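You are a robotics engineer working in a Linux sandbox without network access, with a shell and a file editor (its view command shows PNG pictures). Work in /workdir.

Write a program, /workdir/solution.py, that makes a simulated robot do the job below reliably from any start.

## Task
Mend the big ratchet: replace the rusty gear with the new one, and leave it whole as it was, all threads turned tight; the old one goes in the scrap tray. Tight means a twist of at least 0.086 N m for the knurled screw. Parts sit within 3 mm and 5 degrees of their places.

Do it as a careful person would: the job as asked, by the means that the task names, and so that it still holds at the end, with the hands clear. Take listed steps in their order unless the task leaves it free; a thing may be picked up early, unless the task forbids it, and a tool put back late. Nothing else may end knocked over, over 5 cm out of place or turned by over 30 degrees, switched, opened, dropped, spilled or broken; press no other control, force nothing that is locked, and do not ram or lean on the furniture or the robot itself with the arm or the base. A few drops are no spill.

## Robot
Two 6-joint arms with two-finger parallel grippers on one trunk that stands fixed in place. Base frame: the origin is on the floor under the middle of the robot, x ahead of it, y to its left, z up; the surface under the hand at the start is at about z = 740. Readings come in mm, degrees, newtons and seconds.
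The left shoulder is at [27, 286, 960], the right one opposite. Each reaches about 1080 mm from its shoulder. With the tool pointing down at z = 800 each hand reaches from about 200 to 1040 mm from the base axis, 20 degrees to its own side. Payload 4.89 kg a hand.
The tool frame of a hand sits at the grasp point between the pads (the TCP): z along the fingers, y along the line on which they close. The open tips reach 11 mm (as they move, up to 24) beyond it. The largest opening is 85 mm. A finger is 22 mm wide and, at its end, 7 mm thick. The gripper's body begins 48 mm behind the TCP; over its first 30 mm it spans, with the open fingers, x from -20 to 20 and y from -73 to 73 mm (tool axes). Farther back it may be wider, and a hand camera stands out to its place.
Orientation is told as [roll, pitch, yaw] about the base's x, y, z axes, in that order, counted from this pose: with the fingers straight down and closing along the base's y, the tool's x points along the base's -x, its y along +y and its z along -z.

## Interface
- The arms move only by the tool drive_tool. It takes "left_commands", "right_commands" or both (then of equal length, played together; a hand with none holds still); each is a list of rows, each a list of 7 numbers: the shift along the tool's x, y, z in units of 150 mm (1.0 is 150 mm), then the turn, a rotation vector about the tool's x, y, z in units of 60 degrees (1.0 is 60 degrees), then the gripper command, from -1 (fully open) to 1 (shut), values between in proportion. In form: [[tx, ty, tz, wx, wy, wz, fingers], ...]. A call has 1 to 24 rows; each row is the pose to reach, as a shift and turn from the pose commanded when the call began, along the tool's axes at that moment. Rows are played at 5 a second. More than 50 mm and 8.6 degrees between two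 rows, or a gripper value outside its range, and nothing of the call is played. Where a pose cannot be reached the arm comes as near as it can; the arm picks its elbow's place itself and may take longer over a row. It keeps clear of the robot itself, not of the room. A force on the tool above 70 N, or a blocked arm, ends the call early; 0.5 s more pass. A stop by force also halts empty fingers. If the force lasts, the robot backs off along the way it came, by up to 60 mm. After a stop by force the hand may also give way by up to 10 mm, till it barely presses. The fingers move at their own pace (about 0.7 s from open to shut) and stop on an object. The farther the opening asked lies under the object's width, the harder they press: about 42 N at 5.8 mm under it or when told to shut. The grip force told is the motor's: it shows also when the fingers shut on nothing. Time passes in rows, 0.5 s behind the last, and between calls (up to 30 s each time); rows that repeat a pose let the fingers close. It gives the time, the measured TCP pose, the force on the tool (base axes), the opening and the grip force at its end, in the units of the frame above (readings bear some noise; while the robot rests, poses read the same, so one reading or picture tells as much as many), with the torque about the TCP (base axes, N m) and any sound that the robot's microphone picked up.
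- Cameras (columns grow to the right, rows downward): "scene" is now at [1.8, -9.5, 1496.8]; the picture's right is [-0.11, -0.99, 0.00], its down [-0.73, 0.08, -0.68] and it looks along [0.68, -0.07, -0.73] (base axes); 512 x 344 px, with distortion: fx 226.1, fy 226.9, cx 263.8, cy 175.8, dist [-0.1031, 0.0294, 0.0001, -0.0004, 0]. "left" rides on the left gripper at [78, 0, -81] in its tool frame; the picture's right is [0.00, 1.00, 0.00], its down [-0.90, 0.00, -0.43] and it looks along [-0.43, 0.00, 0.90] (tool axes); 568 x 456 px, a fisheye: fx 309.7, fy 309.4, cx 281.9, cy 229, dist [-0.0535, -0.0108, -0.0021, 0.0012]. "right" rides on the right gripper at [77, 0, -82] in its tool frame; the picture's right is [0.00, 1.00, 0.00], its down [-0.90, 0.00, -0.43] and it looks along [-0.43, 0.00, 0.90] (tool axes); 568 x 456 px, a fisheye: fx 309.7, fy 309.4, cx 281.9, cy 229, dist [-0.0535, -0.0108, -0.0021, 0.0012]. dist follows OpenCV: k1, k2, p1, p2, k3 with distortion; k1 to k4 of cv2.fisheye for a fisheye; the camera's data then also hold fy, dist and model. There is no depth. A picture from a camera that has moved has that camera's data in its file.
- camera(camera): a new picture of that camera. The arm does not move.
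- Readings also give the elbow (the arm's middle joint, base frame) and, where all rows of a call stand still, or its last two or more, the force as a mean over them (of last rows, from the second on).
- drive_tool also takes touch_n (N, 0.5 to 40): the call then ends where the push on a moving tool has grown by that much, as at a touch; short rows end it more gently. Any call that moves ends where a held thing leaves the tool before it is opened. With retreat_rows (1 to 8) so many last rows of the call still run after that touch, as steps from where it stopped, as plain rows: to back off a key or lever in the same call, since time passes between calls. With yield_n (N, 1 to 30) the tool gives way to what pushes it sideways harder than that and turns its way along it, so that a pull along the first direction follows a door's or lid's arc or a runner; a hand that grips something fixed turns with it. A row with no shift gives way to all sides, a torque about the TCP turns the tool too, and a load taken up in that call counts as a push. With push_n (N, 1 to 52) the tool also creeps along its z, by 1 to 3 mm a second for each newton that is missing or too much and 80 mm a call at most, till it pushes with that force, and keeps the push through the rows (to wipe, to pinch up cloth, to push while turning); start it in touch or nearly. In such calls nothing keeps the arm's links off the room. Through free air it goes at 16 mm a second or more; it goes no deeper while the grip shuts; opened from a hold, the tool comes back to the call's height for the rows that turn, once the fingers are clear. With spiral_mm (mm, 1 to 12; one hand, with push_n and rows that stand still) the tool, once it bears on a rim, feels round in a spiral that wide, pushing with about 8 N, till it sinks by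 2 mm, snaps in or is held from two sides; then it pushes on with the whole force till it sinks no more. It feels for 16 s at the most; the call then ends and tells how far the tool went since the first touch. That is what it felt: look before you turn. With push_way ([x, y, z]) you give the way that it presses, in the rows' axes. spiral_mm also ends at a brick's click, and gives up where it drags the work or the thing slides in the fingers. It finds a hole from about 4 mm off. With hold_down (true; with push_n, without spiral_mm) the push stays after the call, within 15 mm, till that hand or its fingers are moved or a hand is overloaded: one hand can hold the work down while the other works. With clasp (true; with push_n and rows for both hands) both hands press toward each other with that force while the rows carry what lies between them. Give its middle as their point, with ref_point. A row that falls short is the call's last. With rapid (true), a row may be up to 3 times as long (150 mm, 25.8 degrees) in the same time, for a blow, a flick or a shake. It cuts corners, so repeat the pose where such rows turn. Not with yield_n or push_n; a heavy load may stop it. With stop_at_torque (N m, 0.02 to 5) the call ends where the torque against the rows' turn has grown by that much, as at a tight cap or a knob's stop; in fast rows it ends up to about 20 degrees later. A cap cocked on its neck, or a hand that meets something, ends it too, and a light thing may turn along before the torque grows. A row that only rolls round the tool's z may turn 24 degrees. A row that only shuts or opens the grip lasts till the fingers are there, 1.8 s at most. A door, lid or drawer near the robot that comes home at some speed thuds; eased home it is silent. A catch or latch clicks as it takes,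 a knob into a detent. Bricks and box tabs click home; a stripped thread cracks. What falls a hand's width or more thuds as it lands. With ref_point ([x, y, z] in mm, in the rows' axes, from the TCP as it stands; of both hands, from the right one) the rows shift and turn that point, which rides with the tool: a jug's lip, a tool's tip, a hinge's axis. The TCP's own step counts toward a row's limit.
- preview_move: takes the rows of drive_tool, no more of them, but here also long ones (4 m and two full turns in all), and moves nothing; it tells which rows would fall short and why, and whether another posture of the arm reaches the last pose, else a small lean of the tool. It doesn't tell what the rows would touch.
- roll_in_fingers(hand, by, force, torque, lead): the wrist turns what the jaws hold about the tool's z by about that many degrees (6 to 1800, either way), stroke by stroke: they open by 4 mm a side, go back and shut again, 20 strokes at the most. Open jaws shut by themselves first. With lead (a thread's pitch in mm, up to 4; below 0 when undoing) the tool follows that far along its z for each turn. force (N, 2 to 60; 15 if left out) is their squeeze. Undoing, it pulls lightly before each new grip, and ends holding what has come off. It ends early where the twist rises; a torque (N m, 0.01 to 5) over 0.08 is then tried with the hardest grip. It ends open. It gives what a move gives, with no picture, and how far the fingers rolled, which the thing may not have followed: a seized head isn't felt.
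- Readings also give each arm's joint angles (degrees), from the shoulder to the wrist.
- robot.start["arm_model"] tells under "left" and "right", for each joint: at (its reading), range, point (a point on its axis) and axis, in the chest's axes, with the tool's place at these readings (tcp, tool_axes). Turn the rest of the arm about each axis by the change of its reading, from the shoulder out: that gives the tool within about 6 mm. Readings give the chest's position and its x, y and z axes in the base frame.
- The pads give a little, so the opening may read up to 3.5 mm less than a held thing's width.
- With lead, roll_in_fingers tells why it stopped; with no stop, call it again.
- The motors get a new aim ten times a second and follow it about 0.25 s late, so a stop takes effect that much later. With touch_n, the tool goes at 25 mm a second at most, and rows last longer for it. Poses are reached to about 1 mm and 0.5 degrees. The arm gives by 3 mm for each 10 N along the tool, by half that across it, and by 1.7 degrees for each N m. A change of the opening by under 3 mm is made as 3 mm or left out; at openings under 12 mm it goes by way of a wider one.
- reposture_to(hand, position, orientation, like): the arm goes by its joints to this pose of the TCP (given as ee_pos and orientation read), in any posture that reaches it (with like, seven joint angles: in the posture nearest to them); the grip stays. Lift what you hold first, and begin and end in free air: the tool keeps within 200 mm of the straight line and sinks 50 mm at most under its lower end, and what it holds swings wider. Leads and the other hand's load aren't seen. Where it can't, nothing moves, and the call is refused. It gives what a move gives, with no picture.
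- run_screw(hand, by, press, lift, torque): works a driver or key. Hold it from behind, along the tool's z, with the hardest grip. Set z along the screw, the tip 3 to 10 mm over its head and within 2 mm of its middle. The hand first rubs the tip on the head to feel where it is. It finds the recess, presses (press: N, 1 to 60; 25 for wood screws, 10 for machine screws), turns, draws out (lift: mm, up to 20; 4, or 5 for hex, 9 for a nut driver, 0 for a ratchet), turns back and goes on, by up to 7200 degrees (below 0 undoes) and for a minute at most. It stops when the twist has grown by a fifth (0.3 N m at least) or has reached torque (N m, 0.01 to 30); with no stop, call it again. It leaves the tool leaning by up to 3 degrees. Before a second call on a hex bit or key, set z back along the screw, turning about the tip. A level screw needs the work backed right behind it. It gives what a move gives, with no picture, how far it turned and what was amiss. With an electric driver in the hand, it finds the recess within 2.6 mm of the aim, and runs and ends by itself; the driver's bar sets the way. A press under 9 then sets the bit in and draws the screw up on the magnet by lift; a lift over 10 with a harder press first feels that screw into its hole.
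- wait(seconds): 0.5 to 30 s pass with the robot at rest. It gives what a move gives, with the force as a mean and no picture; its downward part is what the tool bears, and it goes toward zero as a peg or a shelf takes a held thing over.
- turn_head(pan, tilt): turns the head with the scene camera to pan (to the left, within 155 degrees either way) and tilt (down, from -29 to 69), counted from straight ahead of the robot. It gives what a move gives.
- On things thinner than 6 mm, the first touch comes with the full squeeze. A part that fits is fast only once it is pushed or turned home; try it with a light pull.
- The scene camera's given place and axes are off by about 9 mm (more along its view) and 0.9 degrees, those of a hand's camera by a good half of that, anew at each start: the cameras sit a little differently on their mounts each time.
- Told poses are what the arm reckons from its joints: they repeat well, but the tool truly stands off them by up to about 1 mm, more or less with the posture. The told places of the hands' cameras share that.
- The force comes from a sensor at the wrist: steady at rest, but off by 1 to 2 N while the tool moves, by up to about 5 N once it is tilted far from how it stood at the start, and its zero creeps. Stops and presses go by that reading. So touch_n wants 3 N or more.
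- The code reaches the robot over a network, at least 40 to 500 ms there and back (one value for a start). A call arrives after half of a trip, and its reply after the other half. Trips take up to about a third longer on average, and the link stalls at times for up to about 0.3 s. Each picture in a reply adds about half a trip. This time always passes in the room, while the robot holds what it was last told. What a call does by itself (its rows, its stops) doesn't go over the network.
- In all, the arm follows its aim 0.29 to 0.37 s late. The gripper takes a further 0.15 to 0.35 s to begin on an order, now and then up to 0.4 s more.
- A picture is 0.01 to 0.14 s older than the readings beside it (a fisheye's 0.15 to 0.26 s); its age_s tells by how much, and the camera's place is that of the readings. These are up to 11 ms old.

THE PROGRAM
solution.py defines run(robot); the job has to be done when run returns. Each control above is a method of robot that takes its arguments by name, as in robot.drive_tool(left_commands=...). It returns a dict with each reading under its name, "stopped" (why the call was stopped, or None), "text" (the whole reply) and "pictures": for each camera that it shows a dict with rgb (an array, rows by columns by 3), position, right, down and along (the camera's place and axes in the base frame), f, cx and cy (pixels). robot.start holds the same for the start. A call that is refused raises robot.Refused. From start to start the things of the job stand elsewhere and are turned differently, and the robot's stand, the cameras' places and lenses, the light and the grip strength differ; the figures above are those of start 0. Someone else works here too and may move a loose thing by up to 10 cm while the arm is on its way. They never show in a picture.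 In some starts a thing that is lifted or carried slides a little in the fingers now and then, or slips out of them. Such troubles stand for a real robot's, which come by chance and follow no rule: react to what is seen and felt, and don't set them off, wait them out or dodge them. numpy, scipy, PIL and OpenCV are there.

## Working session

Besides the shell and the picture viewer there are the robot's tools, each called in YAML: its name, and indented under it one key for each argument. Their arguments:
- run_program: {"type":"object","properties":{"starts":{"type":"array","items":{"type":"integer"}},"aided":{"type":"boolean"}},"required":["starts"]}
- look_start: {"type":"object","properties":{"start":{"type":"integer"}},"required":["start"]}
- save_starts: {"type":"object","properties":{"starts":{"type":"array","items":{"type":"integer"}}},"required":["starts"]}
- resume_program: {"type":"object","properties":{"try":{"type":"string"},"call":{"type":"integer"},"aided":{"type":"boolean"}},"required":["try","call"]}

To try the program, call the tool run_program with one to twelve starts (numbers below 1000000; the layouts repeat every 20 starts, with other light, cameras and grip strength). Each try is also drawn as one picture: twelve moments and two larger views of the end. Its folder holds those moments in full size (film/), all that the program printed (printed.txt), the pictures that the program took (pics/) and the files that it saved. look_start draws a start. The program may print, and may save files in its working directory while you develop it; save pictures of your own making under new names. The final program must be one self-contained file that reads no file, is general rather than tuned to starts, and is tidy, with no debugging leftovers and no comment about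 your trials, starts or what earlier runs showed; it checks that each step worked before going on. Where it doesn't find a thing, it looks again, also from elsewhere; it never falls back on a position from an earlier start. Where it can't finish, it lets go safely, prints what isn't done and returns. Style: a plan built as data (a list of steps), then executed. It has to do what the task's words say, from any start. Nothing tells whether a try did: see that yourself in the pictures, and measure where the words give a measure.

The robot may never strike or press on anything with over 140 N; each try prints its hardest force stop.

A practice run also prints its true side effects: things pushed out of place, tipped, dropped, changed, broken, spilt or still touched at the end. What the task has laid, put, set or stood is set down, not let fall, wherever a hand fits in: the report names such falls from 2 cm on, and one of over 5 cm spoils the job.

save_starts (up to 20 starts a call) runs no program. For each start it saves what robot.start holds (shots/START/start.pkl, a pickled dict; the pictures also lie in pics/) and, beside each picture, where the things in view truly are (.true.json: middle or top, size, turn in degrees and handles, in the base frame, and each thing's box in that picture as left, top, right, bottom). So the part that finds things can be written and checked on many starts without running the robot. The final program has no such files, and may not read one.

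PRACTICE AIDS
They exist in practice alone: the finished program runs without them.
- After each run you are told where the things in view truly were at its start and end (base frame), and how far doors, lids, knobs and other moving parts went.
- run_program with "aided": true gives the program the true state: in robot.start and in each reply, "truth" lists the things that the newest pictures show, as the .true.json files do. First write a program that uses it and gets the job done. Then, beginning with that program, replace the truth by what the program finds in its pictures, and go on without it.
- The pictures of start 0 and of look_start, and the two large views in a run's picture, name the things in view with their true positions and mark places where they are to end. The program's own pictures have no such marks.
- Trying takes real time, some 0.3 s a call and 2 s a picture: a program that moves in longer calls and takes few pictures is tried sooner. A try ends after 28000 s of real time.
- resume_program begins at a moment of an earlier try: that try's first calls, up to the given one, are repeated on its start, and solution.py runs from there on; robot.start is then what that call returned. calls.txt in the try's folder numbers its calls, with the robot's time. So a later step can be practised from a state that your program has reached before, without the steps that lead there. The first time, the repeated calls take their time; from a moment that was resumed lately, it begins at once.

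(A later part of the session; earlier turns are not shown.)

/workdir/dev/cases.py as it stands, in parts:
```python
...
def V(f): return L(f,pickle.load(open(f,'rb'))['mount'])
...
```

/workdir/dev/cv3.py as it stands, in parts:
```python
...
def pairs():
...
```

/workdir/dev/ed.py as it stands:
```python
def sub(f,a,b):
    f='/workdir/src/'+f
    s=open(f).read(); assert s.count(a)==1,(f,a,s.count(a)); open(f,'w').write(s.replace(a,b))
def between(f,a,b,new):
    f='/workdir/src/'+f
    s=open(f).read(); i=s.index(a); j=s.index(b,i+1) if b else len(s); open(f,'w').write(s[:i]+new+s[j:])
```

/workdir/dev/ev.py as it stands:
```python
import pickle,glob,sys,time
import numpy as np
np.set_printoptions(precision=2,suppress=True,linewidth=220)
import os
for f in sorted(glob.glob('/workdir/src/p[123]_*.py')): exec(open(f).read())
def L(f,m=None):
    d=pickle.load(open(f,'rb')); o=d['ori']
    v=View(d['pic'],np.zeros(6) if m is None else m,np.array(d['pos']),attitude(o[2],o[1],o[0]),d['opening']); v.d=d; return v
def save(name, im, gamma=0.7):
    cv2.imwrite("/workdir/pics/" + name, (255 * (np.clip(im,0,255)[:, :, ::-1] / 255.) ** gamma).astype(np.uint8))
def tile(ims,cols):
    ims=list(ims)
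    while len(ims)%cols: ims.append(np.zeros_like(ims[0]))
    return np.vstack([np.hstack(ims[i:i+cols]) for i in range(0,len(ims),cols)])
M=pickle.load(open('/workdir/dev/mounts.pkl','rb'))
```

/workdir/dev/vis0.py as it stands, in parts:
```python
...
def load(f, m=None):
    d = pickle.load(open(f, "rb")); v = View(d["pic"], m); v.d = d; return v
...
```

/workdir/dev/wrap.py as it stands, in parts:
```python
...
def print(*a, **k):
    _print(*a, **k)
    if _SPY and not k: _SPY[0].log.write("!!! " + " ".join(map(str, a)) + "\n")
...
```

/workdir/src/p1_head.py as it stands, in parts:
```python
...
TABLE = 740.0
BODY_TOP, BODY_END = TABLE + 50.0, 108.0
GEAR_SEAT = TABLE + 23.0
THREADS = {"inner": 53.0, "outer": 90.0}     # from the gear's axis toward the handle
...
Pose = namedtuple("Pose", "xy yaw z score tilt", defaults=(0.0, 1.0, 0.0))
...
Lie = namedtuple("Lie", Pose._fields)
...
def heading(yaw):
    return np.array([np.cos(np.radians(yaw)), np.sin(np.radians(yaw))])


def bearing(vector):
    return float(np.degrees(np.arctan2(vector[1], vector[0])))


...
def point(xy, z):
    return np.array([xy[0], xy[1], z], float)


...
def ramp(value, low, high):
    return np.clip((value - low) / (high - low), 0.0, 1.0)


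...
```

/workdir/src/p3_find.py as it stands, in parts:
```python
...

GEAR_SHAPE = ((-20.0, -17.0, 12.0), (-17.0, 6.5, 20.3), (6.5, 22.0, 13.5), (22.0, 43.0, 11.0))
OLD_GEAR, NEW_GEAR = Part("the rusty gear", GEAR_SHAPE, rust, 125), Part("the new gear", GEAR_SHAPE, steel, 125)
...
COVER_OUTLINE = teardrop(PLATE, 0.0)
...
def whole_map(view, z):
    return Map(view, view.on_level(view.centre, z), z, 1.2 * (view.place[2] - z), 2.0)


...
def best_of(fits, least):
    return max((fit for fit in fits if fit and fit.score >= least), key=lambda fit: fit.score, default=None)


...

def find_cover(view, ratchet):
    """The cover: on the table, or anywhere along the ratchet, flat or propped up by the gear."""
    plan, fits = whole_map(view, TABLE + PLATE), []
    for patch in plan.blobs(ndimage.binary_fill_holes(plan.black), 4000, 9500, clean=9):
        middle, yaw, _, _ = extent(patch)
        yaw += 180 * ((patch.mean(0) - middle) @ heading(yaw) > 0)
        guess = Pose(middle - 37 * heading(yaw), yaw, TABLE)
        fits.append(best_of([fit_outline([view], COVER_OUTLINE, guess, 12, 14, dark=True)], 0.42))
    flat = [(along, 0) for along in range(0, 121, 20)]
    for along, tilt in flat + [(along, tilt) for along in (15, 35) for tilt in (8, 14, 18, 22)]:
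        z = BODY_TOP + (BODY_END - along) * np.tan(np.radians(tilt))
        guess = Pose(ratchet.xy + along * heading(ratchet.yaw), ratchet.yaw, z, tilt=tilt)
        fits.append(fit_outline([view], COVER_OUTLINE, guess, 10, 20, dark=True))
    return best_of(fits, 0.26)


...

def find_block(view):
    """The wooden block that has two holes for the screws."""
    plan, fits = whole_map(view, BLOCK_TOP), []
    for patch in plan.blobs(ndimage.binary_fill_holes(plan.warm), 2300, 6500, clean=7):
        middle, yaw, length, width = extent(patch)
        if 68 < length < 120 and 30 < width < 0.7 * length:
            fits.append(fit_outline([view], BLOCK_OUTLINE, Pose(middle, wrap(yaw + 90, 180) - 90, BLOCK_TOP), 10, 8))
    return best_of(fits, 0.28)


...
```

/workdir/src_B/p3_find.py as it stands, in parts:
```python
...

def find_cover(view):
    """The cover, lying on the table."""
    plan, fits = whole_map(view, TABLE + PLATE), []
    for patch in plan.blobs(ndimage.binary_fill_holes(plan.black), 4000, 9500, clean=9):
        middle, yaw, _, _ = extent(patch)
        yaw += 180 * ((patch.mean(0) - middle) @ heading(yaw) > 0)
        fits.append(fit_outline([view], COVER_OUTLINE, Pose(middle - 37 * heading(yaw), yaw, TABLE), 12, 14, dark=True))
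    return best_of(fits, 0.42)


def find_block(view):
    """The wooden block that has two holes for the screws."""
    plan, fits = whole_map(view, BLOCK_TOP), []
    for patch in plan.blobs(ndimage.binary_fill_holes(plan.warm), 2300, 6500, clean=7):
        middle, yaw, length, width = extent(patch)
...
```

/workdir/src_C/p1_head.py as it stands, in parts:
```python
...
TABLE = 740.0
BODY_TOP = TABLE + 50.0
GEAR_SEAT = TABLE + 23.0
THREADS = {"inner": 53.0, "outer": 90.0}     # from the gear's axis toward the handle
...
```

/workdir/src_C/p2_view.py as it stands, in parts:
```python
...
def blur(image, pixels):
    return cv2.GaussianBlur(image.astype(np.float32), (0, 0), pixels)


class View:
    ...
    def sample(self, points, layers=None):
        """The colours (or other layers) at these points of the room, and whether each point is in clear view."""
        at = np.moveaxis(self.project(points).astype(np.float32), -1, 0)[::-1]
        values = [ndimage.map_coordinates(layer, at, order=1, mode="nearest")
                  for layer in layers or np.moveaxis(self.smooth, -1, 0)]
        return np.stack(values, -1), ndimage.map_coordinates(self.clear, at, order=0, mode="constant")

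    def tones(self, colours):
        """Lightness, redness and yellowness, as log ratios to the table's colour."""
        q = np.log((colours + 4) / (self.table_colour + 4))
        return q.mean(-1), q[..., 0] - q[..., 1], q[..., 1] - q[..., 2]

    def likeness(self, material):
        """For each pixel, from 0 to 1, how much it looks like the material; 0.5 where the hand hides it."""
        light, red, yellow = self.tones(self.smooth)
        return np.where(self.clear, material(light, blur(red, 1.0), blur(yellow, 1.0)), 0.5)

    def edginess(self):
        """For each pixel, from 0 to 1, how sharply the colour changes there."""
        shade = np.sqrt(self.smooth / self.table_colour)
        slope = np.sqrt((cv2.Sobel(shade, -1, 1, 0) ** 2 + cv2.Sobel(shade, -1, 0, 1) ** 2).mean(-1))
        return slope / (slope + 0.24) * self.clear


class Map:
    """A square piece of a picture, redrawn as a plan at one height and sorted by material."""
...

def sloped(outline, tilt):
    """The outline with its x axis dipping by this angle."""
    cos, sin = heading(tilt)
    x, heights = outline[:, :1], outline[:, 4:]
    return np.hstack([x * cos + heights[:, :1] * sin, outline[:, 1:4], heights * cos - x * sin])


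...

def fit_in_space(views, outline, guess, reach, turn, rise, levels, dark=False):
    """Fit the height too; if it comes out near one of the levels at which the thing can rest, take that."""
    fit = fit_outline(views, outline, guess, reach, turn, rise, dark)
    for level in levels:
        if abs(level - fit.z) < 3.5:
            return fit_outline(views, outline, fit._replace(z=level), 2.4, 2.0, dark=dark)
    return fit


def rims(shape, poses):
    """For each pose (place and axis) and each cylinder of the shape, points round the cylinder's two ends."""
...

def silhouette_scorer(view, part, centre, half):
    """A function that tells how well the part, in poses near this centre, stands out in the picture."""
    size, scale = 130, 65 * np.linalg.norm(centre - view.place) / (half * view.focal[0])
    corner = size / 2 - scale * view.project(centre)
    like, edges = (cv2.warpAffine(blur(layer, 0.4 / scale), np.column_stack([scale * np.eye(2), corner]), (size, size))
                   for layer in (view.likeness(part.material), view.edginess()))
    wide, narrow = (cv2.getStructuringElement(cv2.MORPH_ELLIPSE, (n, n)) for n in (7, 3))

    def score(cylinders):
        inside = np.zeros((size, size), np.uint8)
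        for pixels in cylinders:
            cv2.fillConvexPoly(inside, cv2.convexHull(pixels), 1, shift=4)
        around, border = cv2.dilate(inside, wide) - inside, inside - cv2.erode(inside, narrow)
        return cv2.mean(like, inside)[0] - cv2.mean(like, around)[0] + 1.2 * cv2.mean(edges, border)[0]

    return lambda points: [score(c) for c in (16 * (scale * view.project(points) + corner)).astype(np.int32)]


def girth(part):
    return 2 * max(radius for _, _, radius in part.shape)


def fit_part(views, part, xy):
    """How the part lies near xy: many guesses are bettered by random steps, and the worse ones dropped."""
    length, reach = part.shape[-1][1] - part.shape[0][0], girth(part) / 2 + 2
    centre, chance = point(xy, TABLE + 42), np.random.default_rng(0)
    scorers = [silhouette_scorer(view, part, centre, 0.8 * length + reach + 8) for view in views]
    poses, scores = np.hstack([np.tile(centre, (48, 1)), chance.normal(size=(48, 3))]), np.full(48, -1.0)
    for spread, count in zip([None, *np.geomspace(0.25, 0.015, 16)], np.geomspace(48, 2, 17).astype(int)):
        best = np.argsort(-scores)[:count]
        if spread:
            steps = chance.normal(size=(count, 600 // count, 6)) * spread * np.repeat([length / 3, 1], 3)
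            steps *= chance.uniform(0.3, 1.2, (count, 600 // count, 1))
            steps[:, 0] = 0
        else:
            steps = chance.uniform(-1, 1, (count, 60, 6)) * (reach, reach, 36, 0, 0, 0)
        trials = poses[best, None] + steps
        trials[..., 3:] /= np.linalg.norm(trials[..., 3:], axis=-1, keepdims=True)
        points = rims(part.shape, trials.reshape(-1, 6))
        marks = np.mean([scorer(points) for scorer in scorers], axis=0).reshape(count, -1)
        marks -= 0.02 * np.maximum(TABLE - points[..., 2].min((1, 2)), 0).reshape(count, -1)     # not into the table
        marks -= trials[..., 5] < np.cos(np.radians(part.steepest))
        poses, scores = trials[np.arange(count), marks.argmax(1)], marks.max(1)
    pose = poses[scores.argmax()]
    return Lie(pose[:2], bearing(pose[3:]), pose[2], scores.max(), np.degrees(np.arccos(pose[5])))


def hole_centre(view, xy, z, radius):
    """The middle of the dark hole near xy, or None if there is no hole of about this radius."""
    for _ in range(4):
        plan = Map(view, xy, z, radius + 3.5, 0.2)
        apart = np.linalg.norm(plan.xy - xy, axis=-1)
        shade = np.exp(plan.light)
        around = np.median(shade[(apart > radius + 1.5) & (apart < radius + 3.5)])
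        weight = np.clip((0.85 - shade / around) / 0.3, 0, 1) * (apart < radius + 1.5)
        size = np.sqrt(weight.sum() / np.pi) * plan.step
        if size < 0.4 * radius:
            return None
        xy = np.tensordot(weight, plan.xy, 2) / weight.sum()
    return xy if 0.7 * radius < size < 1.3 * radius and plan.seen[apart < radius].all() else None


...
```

View /workdir/pics/m.png

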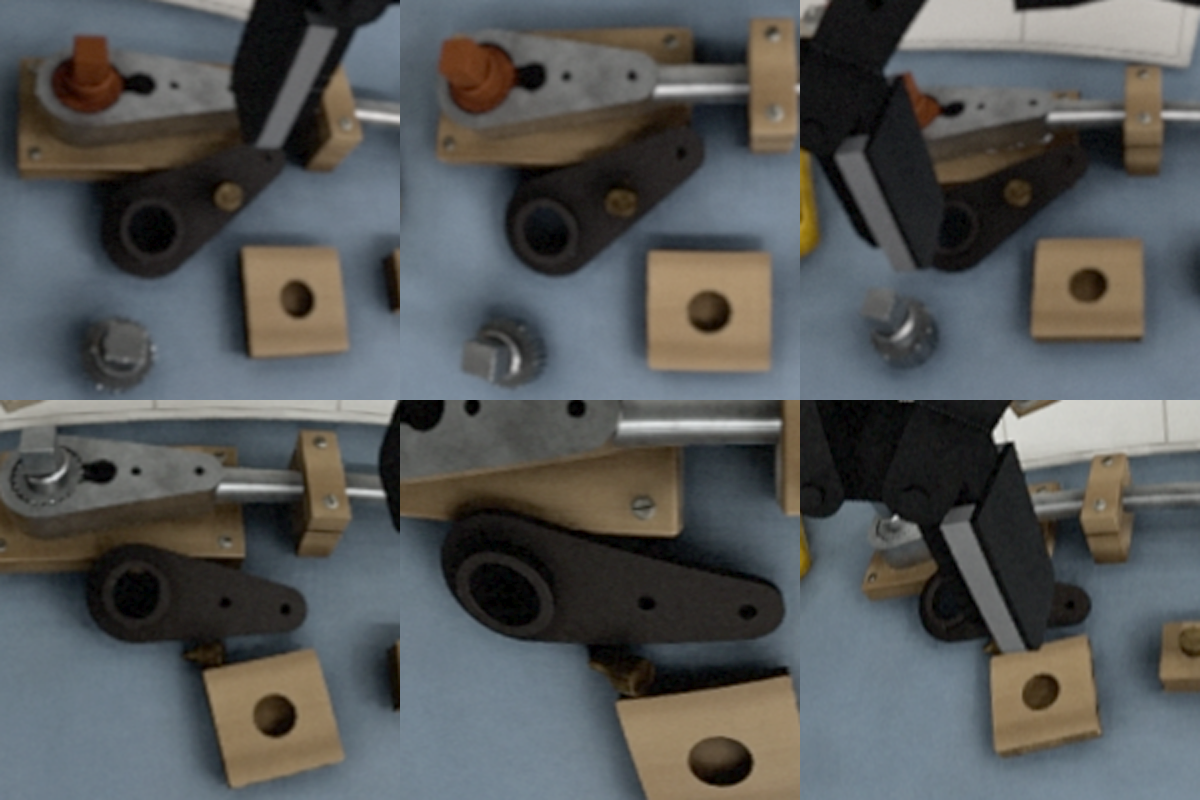

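```bash
cd /workdir; cp -r src src_D; python3 - <<'E'
import sys; sys.path.insert(0,'/workdir/dev')
from ed import *
between('p2_view.py','def sloped','def fit_in_space','''def tipped(places, heights, tilt):
    """Places (as complex numbers) and heights in a thing's own frame, once it dips by this tilt."""
    way, (cos, sin) = np.exp(1j * np.angle(tilt)), heading(np.abs(tilt))
    downhill = (places * way.conj()).real
    return places + way * (downhill * (cos - 1) + heights * sin), heights * cos - downhill * sin


def edge_scores(view, outline, poses, width, dark):
    """How well the outline lies on edges of the picture for each pose (x, y, yaw, z, two tilts), from 0 to 1."""
    x, y, yaw, z, lengthwise, sideways = poses.T[..., None]
    turn, own = np.exp(1j * np.radians(yaw)), outline[:, 0] + 1j * outline[:, 1]
    normals = (outline[:, 2] + 1j * outline[:, 3]) * turn
    facing = ((complex(*view.place[:2]) - own * turn - x - 1j * y) * normals.conj()).real > 0
    own, heights = tipped(own, np.where(facing, outline[:, 5], outline[:, 4]), lengthwise + 1j * sideways)
    places = own * turn + x + 1j * y
    (outer, seen), (inner, also) = (view.sample(np.stack([p.real, p.imag, heights + z], -1))
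                                    for p in (places + width * normals, places - width * normals))
    step = (outer - inner) / view.table_colour
    if dark:
        strength = np.maximum(step.mean(-1), 0) * (inner.mean(-1) < 0.45 * view.table_colour.mean())
    else:
        strength = np.sqrt((step ** 2).mean(-1) + 4 * step.var(-1))
    return (strength / (strength + 0.2) * seen * also).mean(-1)


def figures(pose):
    return np.array([*pose.xy, pose.yaw, pose.z, np.real(pose.tilt), np.imag(pose.tilt)], float)


def pose_from(figures, score):
    return Pose(figures[:2], float(figures[2]), float(figures[3]), float(score), complex(*figures[4:]))


def fit_outline(views, outline, guess, reach, turn, rise=0.0, dark=False):
    """The pose, within these bounds of the guess, at which the outline fits the pictures best."""
    best, lever = figures(guess), np.radians(np.hypot(outline[:, 0], outline[:, 1]).max())
    bounds, step = np.array([reach, reach, turn * lever, rise, 0, 0]), float(np.clip(reach / 5, 0.6, 2.0))
    while step > 0.05:
        steps = step * np.array([1.0, 1.0, 1.0, 1.5, 1.0, 1.0])
        grid = np.meshgrid(*(np.arange(-n, n + 1) for n in np.round(bounds / steps)))
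        poses = best + np.stack(grid, -1).reshape(-1, 6) * steps / (1, 1, lever, 1, 1, 1)
        points = outline[::max(len(outline) // 38, 1)] if len(poses) > 2000 else outline
        scores = np.concatenate([np.mean([edge_scores(view, points, poses[k:k + 2000], max(step, 0.7), dark)
                                          for view in views], axis=0) for k in range(0, len(poses), 2000)])
        best, bounds, step = poses[scores.argmax()], steps * (bounds > 0), step / 2
    return pose_from(best, scores.max())


''')
between('p2_view.py','def fit_part','def hole_centre','''def anneal(marks_of, guesses, bounds, strides):
    """The best six figures and their mark: guesses are bettered by ever smaller random steps, the worse ones dropped."""
    chance = np.random.default_rng(0)
    trials = guesses[:, None] + chance.uniform(-1, 1, (len(guesses), 60, 6)) * bounds
    for spread, count in zip(np.geomspace(1.0, 0.05, 17), np.geomspace(40, 2, 17).astype(int)):
        marks = marks_of(trials.reshape(-1, 6), spread).reshape(len(trials), -1)
        best = trials[np.arange(len(trials)), marks.argmax(1)][np.argsort(-marks.max(1))[:count]]
        steps = chance.normal(size=(count, 600 // count, 6)) * chance.uniform(0.3, 1.2, (count, 600 // count, 1))
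        steps[:, 0] = 0
        trials = best[:, None] + spread * steps * strides
    return best[0], marks.max()


def fit_tilted(views, outline, guess, reach):
    """The pose of a dark, flat thing that may lean any way."""
    def marks_of(poses, spread):
        points = outline[::3 if spread > 0.2 else 1]
        return np.mean([edge_scores(view, points, poses, max(3 * spread, 0.7), True) for view in views], axis=0)

    bounds = np.array([reach, reach, reach, 25, 22, 22])
    return pose_from(*anneal(marks_of, np.tile(figures(guess), (48, 1)), bounds, np.array([4, 4, 4, 6, 6, 8])))


def fit_part(views, part, xy):
    """How the round part lies near xy."""
    length, reach, centre = part.shape[-1][1] - part.shape[0][0], girth(part) / 2 + 2, point(xy, TABLE + 42)
    scorers = [silhouette_scorer(view, part, centre, 0.8 * length + reach + 8) for view in views]

    def marks_of(poses, _):
        poses[:, 3:] /= np.linalg.norm(poses[:, 3:], axis=1, keepdims=True)
        points = rims(part.shape, poses)
        sunk, too_steep = np.maximum(TABLE - points[..., 2].min((1, 2)), 0), poses[:, 5] < heading(part.steepest)[0]
        return np.mean([scorer(points) for scorer in scorers], axis=0) - 0.02 * sunk - too_steep

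    guesses = np.hstack([np.tile(centre, (48, 1)), np.random.default_rng(1).normal(size=(48, 3))])
    pose, score = anneal(marks_of, guesses, (reach, reach, 36, 0, 0, 0), np.repeat([length / 12, 0.25], 3))
    return Lie(pose[:2], bearing(pose[3:]), pose[2], score, np.degrees(np.arccos(pose[5])))


''')
between('p3_find.py','def find_cover','def find_block','''def find_cover(view):
    """The cover, however it lies: its outline is fitted where the black patch is most like it."""
    plan, guesses = whole_map(view, BODY_TOP - 10), []
    for yaw in range(-180, 180, 15):
        corners = (COVER_OUTLINE[:, :2] @ [heading(yaw), heading(yaw + 90)] / plan.step + 64).round().astype(np.int32)
        inside = cv2.fillConvexPoly(np.zeros((129, 129), np.float32), cv2.convexHull(corners), 1).T
        around = cv2.dilate(inside, np.ones((13, 13))) - inside
        match = cv2.filter2D(plan.black.astype(np.float32), -1, inside / inside.sum() - around / around.sum())
        guesses.append(Pose(plan.xy.reshape(-1, 2)[match.argmax()], yaw, BODY_TOP - 15, match.max()))
    guess = best_of(guesses, 0.4)
    return guess and best_of([fit_tilted([view], COVER_OUTLINE, guess, 16)], 0.28)


''')
sub('p1_head.py','BODY_TOP, BODY_END = TABLE + 50.0, 108.0\n','BODY_TOP = TABLE + 50.0\n')
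E
cat > dev/cv4.py <<'E'
from cv3 import *
def F(c,G):
    p,h=tipped(np.array(37+0j),7.,c.tilt); p=p*np.exp(1j*np.radians(c.yaw))
    return np.array([c.xy[0]+p.real,c.xy[1]+p.imag,c.z+h,c.yaw,abs(c.tilt)])
def job(a):
    fs,t,G=a; cv2.setNumThreads(1); vs=[V(f) for f in fs]; t0=time.time()
    c=find_cover(vs[0]); t1=time.time()
    s='%s along %.0f z%d t%d |'%(fs[0][-19:-4],G[1]-t[1]-37,t[2],t[4])
    D=lambda c:' %s %.0f%+.0fj s%.2f'%(np.round(F(c,G)-t).astype(int),c.tilt.real,c.tilt.imag,c.score)
    if not c: return s+' none'
    s+=D(c)+' %.1fs |'%(t1-t0)
    if len(vs)>1:
        c=fit_tilted(vs,COVER_OUTLINE,c,6); s+=D(c)+' %.1fs'%(time.time()-t1)
    return s
if __name__=='__main__':
    cs=pairs()[::2]
    for r,ns in (('40',(400,403,406,409,412)),('52',(615,618,621,624,627))):
        for n in ns:
            f='/workdir/runs/029_start%s/v%d.pkl'%(r,n); kn=pickle.load(open(f,'rb'))['known']; cs.append(([f],kn['ratchet cover'],np.array(kn['gear block'][:2])+(125,130)))
    for s in Pool(2).imap(job,cs): print(s,flush=True)
E
cd dev; timeout 570 python3 cv4.py
```

```text
21_start40/v158 along 68 z799 t2 | [0 0 1 0 3] -5+3j s0.39 0.5s | [0 0 0 0 1] -2+2j s0.38 0.7s
21_start42/v151 along 47 z797 t0 | [ 0  6  8  1 16] -15-4j s0.39 0.5s | [1 1 1 0 4] -1+4j s0.38 0.7s
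21_start46/v150 along 48 z797 t0 | [-1  4  3  0 10] -9-3j s0.37 0.4s | [0 1 0 0 1] -1+1j s0.36 0.7s
21_start48/v156 along 68 z799 t2 | [0 2 1 0 2] -4+1j s0.46 0.4s | [0 1 0 0 0] -2+1j s0.45 0.7s
21_start54/v155 along 68 z799 t2 | [1 1 1 0 2] -4+0j s0.40 0.4s | [1 1 0 0 1] -2+2j s0.38 0.7s
21_start57/v149 along 32 z813 t19 | [ -3   1   4  -5 -10] 6-6j s0.36 0.4s | [ 0  0 -1 -1  0] 19-1j s0.42 0.7s
25_start65/v032 along 0 z797 t0 | [0 2 0 0 3] -3-1j s0.57 0.4s | [ 0  0 -1  0  1] 1-1j s0.55 0.7s
25_start72/v032 along 0 z797 t0 | [1 0 0 0 2] -1-2j s0.59 0.4s | [ 1  0  0 -1  0] -0-0j s0.54 0.8s
25_start72/v283 along -1 z797 t0 | [ 0  0  0 -1  2] -1-1j s0.57 0.4s | [ 1  0  0 -1  1] -0-0j s0.53 0.7s
26_start41/v159 along 40 z801 t8 | [ 1  0 -3  0  5] 13-2j s0.37 0.5s | [1 1 0 0 0] 8+0j s0.39 0.8s
26_start47/v159 along 20 z815 t21 | [-7 22  0  7 10] -20-24j s0.38 0.4s | [-4  6 14  6  7] -9-27j s0.32 0.7s
26_start47/v190 along 27 z814 t20 | [-7 22  0  8 12] -20-25j s0.32 0.5s | [-5  8 20  7 14] -10-32j s0.30 0.7s
27_start40/v839 along 40 z801 t8 | [1 0 0 0 3] 9+6j s0.35 0.4s | [ 1  1  0  0 -1] 7+1j s0.39 0.7s
7_start40/v2369 along 86 z810 t12 | [0 0 0 0 0] -12-2j s0.50 0.5s | [ 0  0 -1  0  0] -12-2j s0.49 0.8s
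7_start40/v3787 along 69 z808 t10 | [ 1  0 -1  0  0] -10-3j s0.45 0.4s | [ 1  0 -1 -1  0] -10-2j s0.45 0.7s
27_start41/v806 along 22 z815 t20 | [-2  9 12 -2 -8] -9-8j s0.34 0.5s | [ 0  0 -1 -1  0] 20-1j s0.45 0.8s
27_start42/v204 along 3 z817 t18 | [-4 23 10  5 11] -23-17j s0.38 0.4s | [ 0  4  2 -1 -7] 9-6j s0.30 0.7s
27_start47/v154 along 40 z801 t8 | [1 0 0 1 0] 8+2j s0.37 0.5s | [0 0 0 1 0] 8+0j s0.40 0.8s
7_start47/v1778 along 39 z801 t8 | [0 1 0 1 0] 8-2j s0.42 0.4s | [0 0 0 1 0] 8+0j s0.42 0.7s
7_start47/v4117 along 93 z811 t13 | [0 0 0 1 0] -13-3j s0.57 0.5s | [ 0  0  0  1 -1] -12-2j s0.51 0.8s
7_start47/v5818 along 77 z808 t10 | [ 0  0 -1  1 -2] -8+2j s0.58 0.4s | [0 1 0 0 0] -10+3j s0.54 0.7s
27_start48/v156 along 34 z813 t19 | none
29_start40/v156 along 34 z813 t19 | [  0   3   4  -1 -10] 2-8j s0.31 0.5s | [ 1  1 -2  0 -1] 18-1j s0.39 0.7s
29_start48/v375 along 11 z817 t19 | [-1  4  3 -2  1] -19-5j s0.38 0.4s | [-1  0  0  0  0] 19-3j s0.49 0.7s
29_start52/v150 along 30 z813 t19 | [17 22  2  9  5] -15-19j s0.30 0.5s | [ 23  16  -4   9 -11] -3+7j s0.20 0.8s
29_start55/v381 along 25 z813 t19 | [ 18  50 -16  -8   6] -13+21j s0.34 0.4s | [ 16  46 -11 -10   7] -15+22j s0.21 0.7s
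29_start40/v400 along 32 z761 t17 | [-16  16  38   1   6] 23-1j s0.29 0.5s |
29_start40/v403 along 32 z761 t17 | [-4 22 33 -7 11] 26+10j s0.29 0.5s |
29_start40/v406 along 32 z761 t17 | [-5 -5 44 -3 11] -27-8j s0.29 0.5s |
29_start40/v409 along 32 z761 t17 | none
29_start40/v412 along 32 z761 t17 | none
29_start52/v615 along 51 z756 t24 | none
29_start52/v618 along 51 z756 t24 | [ -2  -1  10   3 -12] 12-3j s0.29 0.5s |
29_start52/v621 along 51 z756 t24 | none
29_start52/v624 along 51 z756 t24 | none
29_start52/v627 along 51 z756 t24 | none
```

```bash
cd /workdir/dev; python3 - <<'E'
from cases import *
ims=[]
for r,n in (('029_start40',400),('029_start40',409),('029_start52',615),('029_start52',621),('029_start52',150),('027_start48',156),('026_start47',159),('021_start46',150)):
    v=V('/workdir/runs/%s/v%d.pkl'%(r,n)); t=v.d['known']['ratchet cover']; p=Map(v,np.array(t[:2]),t[2],100,1.0)
    col=v.sample(p.points)[0]; l,re_,ye=v.tones(col)
    print(r,n,'tones at centre',np.round([np.median(a[95:105,95:105]) for a in (l,re_,ye)],2))
    ims+=[a[::-1,::-1] for a in (col,np.dstack([p.black*255]*3),np.dstack([np.clip(128+blur(re_+ye,1)*300,0,255)*(l<-0.9)]*3))]
save('m.png',tile(ims,6))
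E
```

```text
029_start40 400 tones at centre [-2.24  0.25  0.17]
029_start40 409 tones at centre [-2.68  0.28  0.22]
029_start52 615 tones at centre [-1.63  0.26  0.21]
029_start52 621 tones at centre [-1.43  0.24  0.19]
029_start52 150 tones at centre [-1.81  0.28  0.21]
027_start48 156 tones at centre [-1.35  0.24  0.16]
026_start47 159 tones at centre [-1.76  0.24  0.18]
021_start46 150 tones at centre [-2.02  0.29  0.2 ]
```

View /workdir/pics/m.png

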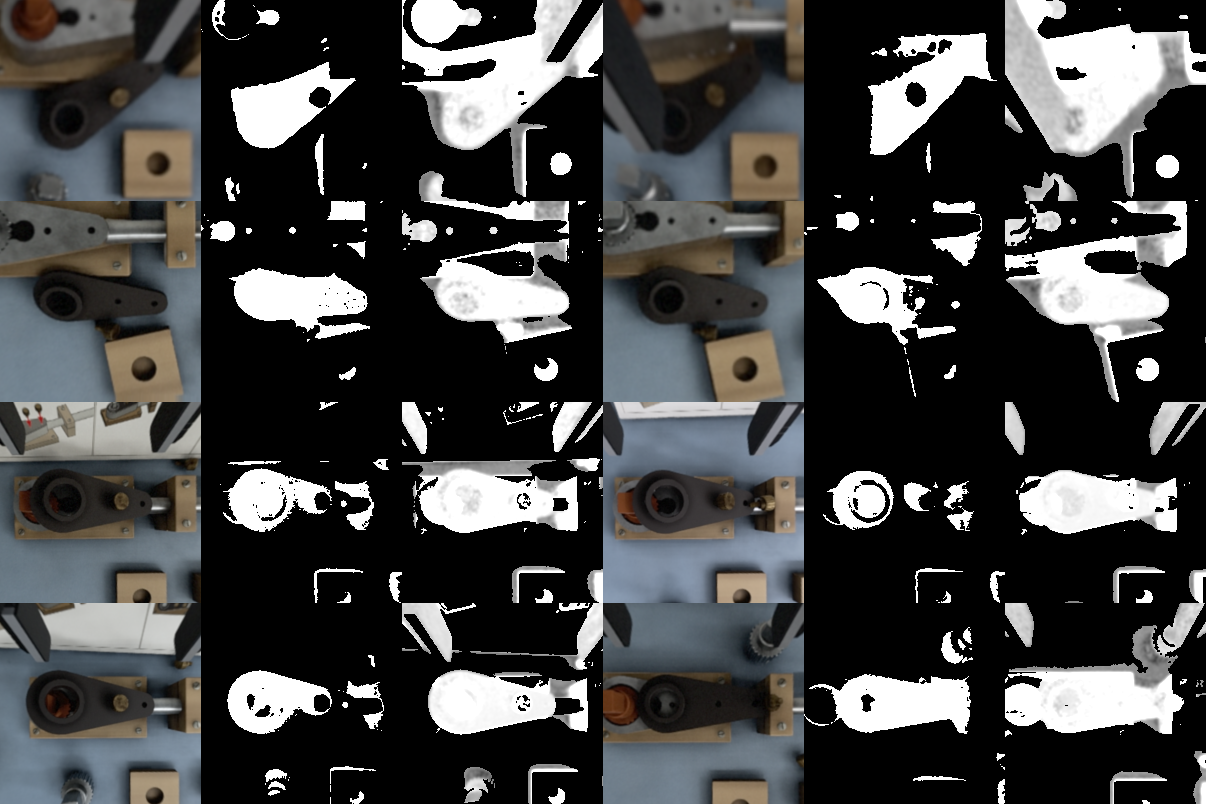

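```bash
cd /workdir; python3 - <<'E'
import sys; sys.path.insert(0,'/workdir/dev')
from ed import *
between('p2_view.py','def fit_tilted','def fit_part','''def fit_tilted(views, outline, material, guess, reach):
    """The pose of a flat thing that may lean any way."""
    own, heights = np.tile(outline[::5, 0] + 1j * outline[::5, 1], 2), outline[::5, 4:].T.ravel()
    middle = point(guess.xy + own.real.mean() * heading(guess.yaw), guess.z)
    scorers = [silhouette_scorer(view, material, middle, 0.6 * np.ptp(own.real) + reach + 10) for view in views]

    def marks_of(poses):
        x, y, yaw, z, lengthwise, sideways = poses.T[..., None, None]
        places, rises = tipped(own, heights, lengthwise + 1j * sideways)
        places = places * np.exp(1j * np.radians(yaw)) + x + 1j * y
        return np.mean([scorer(np.stack([places.real, places.imag, rises + z], -1)) for scorer in scorers], axis=0)

    bounds, strides = (reach, reach, reach, 35, 22, 22), (4, 4, 4, 7, 7, 9)
    return pose_from(*anneal(marks_of, np.tile(figures(guess), (48, 1)), bounds, strides))


''')
sub('p2_view.py','marks_of(trials.reshape(-1, 6), spread)','marks_of(trials.reshape(-1, 6))')
sub('p2_view.py','def marks_of(poses, _):','def marks_of(poses):')
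sub('p2_view.py','def silhouette_scorer(view, part, centre, half):','def silhouette_scorer(view, material, centre, half):')
sub('p2_view.py','view.likeness(part.material), view.edginess()','view.likeness(material), view.edginess()')
sub('p2_view.py','silhouette_scorer(view, part, centre, 0.8','silhouette_scorer(view, part.material, centre, 0.8')
sub('p3_find.py','GEAR_SHAPE = (','''def black(light, red, yellow):
    """The cover is a dark, neutral grey; shadows on the table are bluer, those on the wood yellower."""
    return ramp(light, -0.9, -1.2) * ramp(red, 0.08, 0.18) * ramp(red, 0.46, 0.36) * ramp(yellow, 0.4, 0.28)


GEAR_SHAPE = (''')
sub('p3_find.py','''    plan, guesses = whole_map(view, BODY_TOP - 10), []
''','''    plan, guesses = whole_map(view, BODY_TOP), []
    like = (view.sample(plan.points, [view.likeness(black)])[0][..., 0] * plan.seen).astype(np.float32)
''')
sub('p3_find.py','cv2.filter2D(plan.black.astype(np.float32), -1','cv2.filter2D(like, -1')
sub('p3_find.py','yaw, BODY_TOP - 15, match.max()','yaw, BODY_TOP, match.max()')
sub('p3_find.py','fit_tilted([view], COVER_OUTLINE, guess, 16)','fit_tilted([view], COVER_OUTLINE, black, guess, 16)')
E
sed -i 's/fit_tilted(vs,COVER_OUTLINE,c,6)/fit_tilted(vs,COVER_OUTLINE,black,c,10)/' dev/cv4.py
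cd dev; timeout 570 python3 cv4.py
```

```text
21_start40/v158 along 68 z799 t2 | [-4 -3  5  1 29] 5-30j s1.43 0.9s | [ 0  0 -1  0  1] -1+2j s1.44 1.5s
21_start42/v151 along 47 z797 t0 | [ 2  1  4 -1 14] -1+14j s1.58 0.9s | [1 2 1 0 4] -1+4j s1.57 1.5s
21_start46/v150 along 48 z797 t0 | [ 2 -3  8  1 22] 5+22j s1.53 0.9s | [0 2 0 0 3] -1+3j s1.51 1.5s
21_start48/v156 along 68 z799 t2 | [1 2 1 0 5] -4+6j s1.48 0.9s | [0 2 1 0 1] -2+2j s1.50 1.6s
21_start54/v155 along 68 z799 t2 | [1 3 2 0 6] -6+6j s1.43 0.9s | [1 1 0 0 1] -2+2j s1.44 1.6s
21_start57/v149 along 32 z813 t19 | [ 0  1 -1  0 -1] 18+0j s1.54 0.9s | [ 0  1 -1 -1 -1] 18-0j s1.47 1.5s
25_start65/v032 along 0 z797 t0 | [ 0  1 -1  0  1] -1+0j s1.44 0.9s | [ 0  0 -2  0  1] -0+1j s1.42 1.5s
25_start72/v032 along 0 z797 t0 | [ 1 -1 -1  0  4] 2+4j s1.39 0.9s | [ 1  0  1 -1  1] -1+0j s1.35 1.5s
25_start72/v283 along -1 z797 t0 | [ 2 -4  1  0 15] 5+14j s1.46 0.9s | [ 1 -1  0 -1  2] 0+2j s1.42 1.5s
26_start41/v159 along 40 z801 t8 | [ 1  2 -1  0  1] 8-4j s1.47 0.9s | [ 1  2 -1  0  0] 8-0j s1.47 1.6s
26_start47/v159 along 20 z815 t21 | [ 0  1  0  0 -2] 19-0j s1.55 0.9s | [ 0  1 -1 -1 -2] 19-2j s1.44 1.5s
26_start47/v190 along 27 z814 t20 | [ 0  1 -1  1 -1] 19-0j s1.53 0.9s | [ 0  1 -1  0 -2] 18+0j s1.47 1.5s
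27_start40/v839 along 40 z801 t8 | [ 2 -1  2  1  8] 10+13j s1.52 0.8s | [1 0 0 0 0] 8+3j s1.53 1.5s
7_start40/v2369 along 86 z810 t12 | [ 1  0 -1 -1 -1] -9+5j s1.65 0.9s | [ 1  0 -1  0 -1] -11+1j s1.63 1.5s
7_start40/v3787 along 69 z808 t10 | [ 2  0  0 -2  5] -8+12j s1.60 0.9s | [ 1  0 -1 -1 -1] -9+1j s1.58 1.5s
27_start41/v806 along 22 z815 t20 | [ 0  0  0 -1 -3] 17-0j s1.57 0.9s | [ 0  1 -2 -1 -2] 17-3j s1.51 1.6s
27_start42/v204 along 3 z817 t18 | [ 0  2  0 -1 -1] 16-8j s1.56 0.9s | [1 1 0 0 0] 18+2j s1.41 1.6s
27_start47/v154 along 40 z801 t8 | [2 1 6 1 6] 4+13j s1.47 0.9s | [ 1  1  1  1 -1] 6+3j s1.44 1.6s
7_start47/v1778 along 39 z801 t8 | [ 0  3  2  1 -3] 2-5j s1.50 0.9s | [0 0 0 1 0] 7+3j s1.47 1.6s
7_start47/v4117 along 93 z811 t13 | [ 0 -1 -1  1 -3] -10-1j s1.69 0.9s | [ 0  0  0  0 -1] -12-1j s1.61 1.6s
7_start47/v5818 along 77 z808 t10 | [ 0 -1 -1  1 -4] -6-1j s1.68 0.9s | [ 0  1 -1  1  0] -9+3j s1.64 1.6s
27_start48/v156 along 34 z813 t19 | [ 1  1  0  0 -2] 17+0j s1.49 0.9s |
29_start40/v156 along 34 z813 t19 | [ 0  1 -1 -1 -2] 16-6j s1.51 0.9s | [ 1  1 -2  0 -3] 16-3j s1.48 1.6s
29_start48/v375 along 11 z817 t19 | [-1  3  1  0 -4] 15-1j s1.56 0.9s | [ 0  1 -1  0  1] 20-1j s1.47 1.6s
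29_start52/v150 along 30 z813 t19 | [ 0  1 -1 -1 -1] 17-7j s1.50 0.9s | [ 0  1 -1  0 -1] 17-3j s1.45 1.6s
29_start55/v381 along 25 z813 t19 | [ 17  47 -13  -9   9] -14+24j s1.23 0.9s | [  4  73  -1 -11  33] -51-5j s1.06 1.6s
29_start40/v400 along 32 z761 t17 | [-4  4 10  0  1] 12-13j s1.39 0.9s |
29_start40/v403 along 32 z761 t17 | [ 1  4 15 -2 -1] -0-16j s1.52 0.9s |
29_start40/v406 along 32 z761 t17 | [ 5 -6 -6  2 17] 21-26j s1.51 1.0s |
29_start40/v409 along 32 z761 t17 | [  2  -6   3  10 -14] 3-1j s1.12 1.0s |
29_start40/v412 along 32 z761 t17 | [-16  24   4   1   4] 19+8j s1.16 1.0s |
29_start52/v615 along 51 z756 t24 | [  3  -7  17 167  -1] -23+3j s1.37 0.9s |
29_start52/v618 along 51 z756 t24 | [  0  -1   4   2 -13] 9-7j s1.63 0.9s |
29_start52/v621 along 51 z756 t24 | [  4   0   3   0 -13] 4+10j s1.57 0.9s |
29_start52/v624 along 51 z756 t24 | [-4 -4  8  0  7] 0-31j s1.60 0.9s |
29_start52/v627 along 51 z756 t24 | none
```

```bash
cd /workdir/dev; python3 - <<'E'
from cases import *
ims=[]
for r,n in (('029_start55',381),('029_start52',615),('029_start52',627)):
    v=V('/workdir/runs/%s/v%d.pkl'%(r,n)); ims+=[v.rgb[::-1,::-1],np.dstack([v.likeness(black)*255]*3)[::-1,::-1]]
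save('m.png',tile(ims,2))
E
```

```text
(no output)
```

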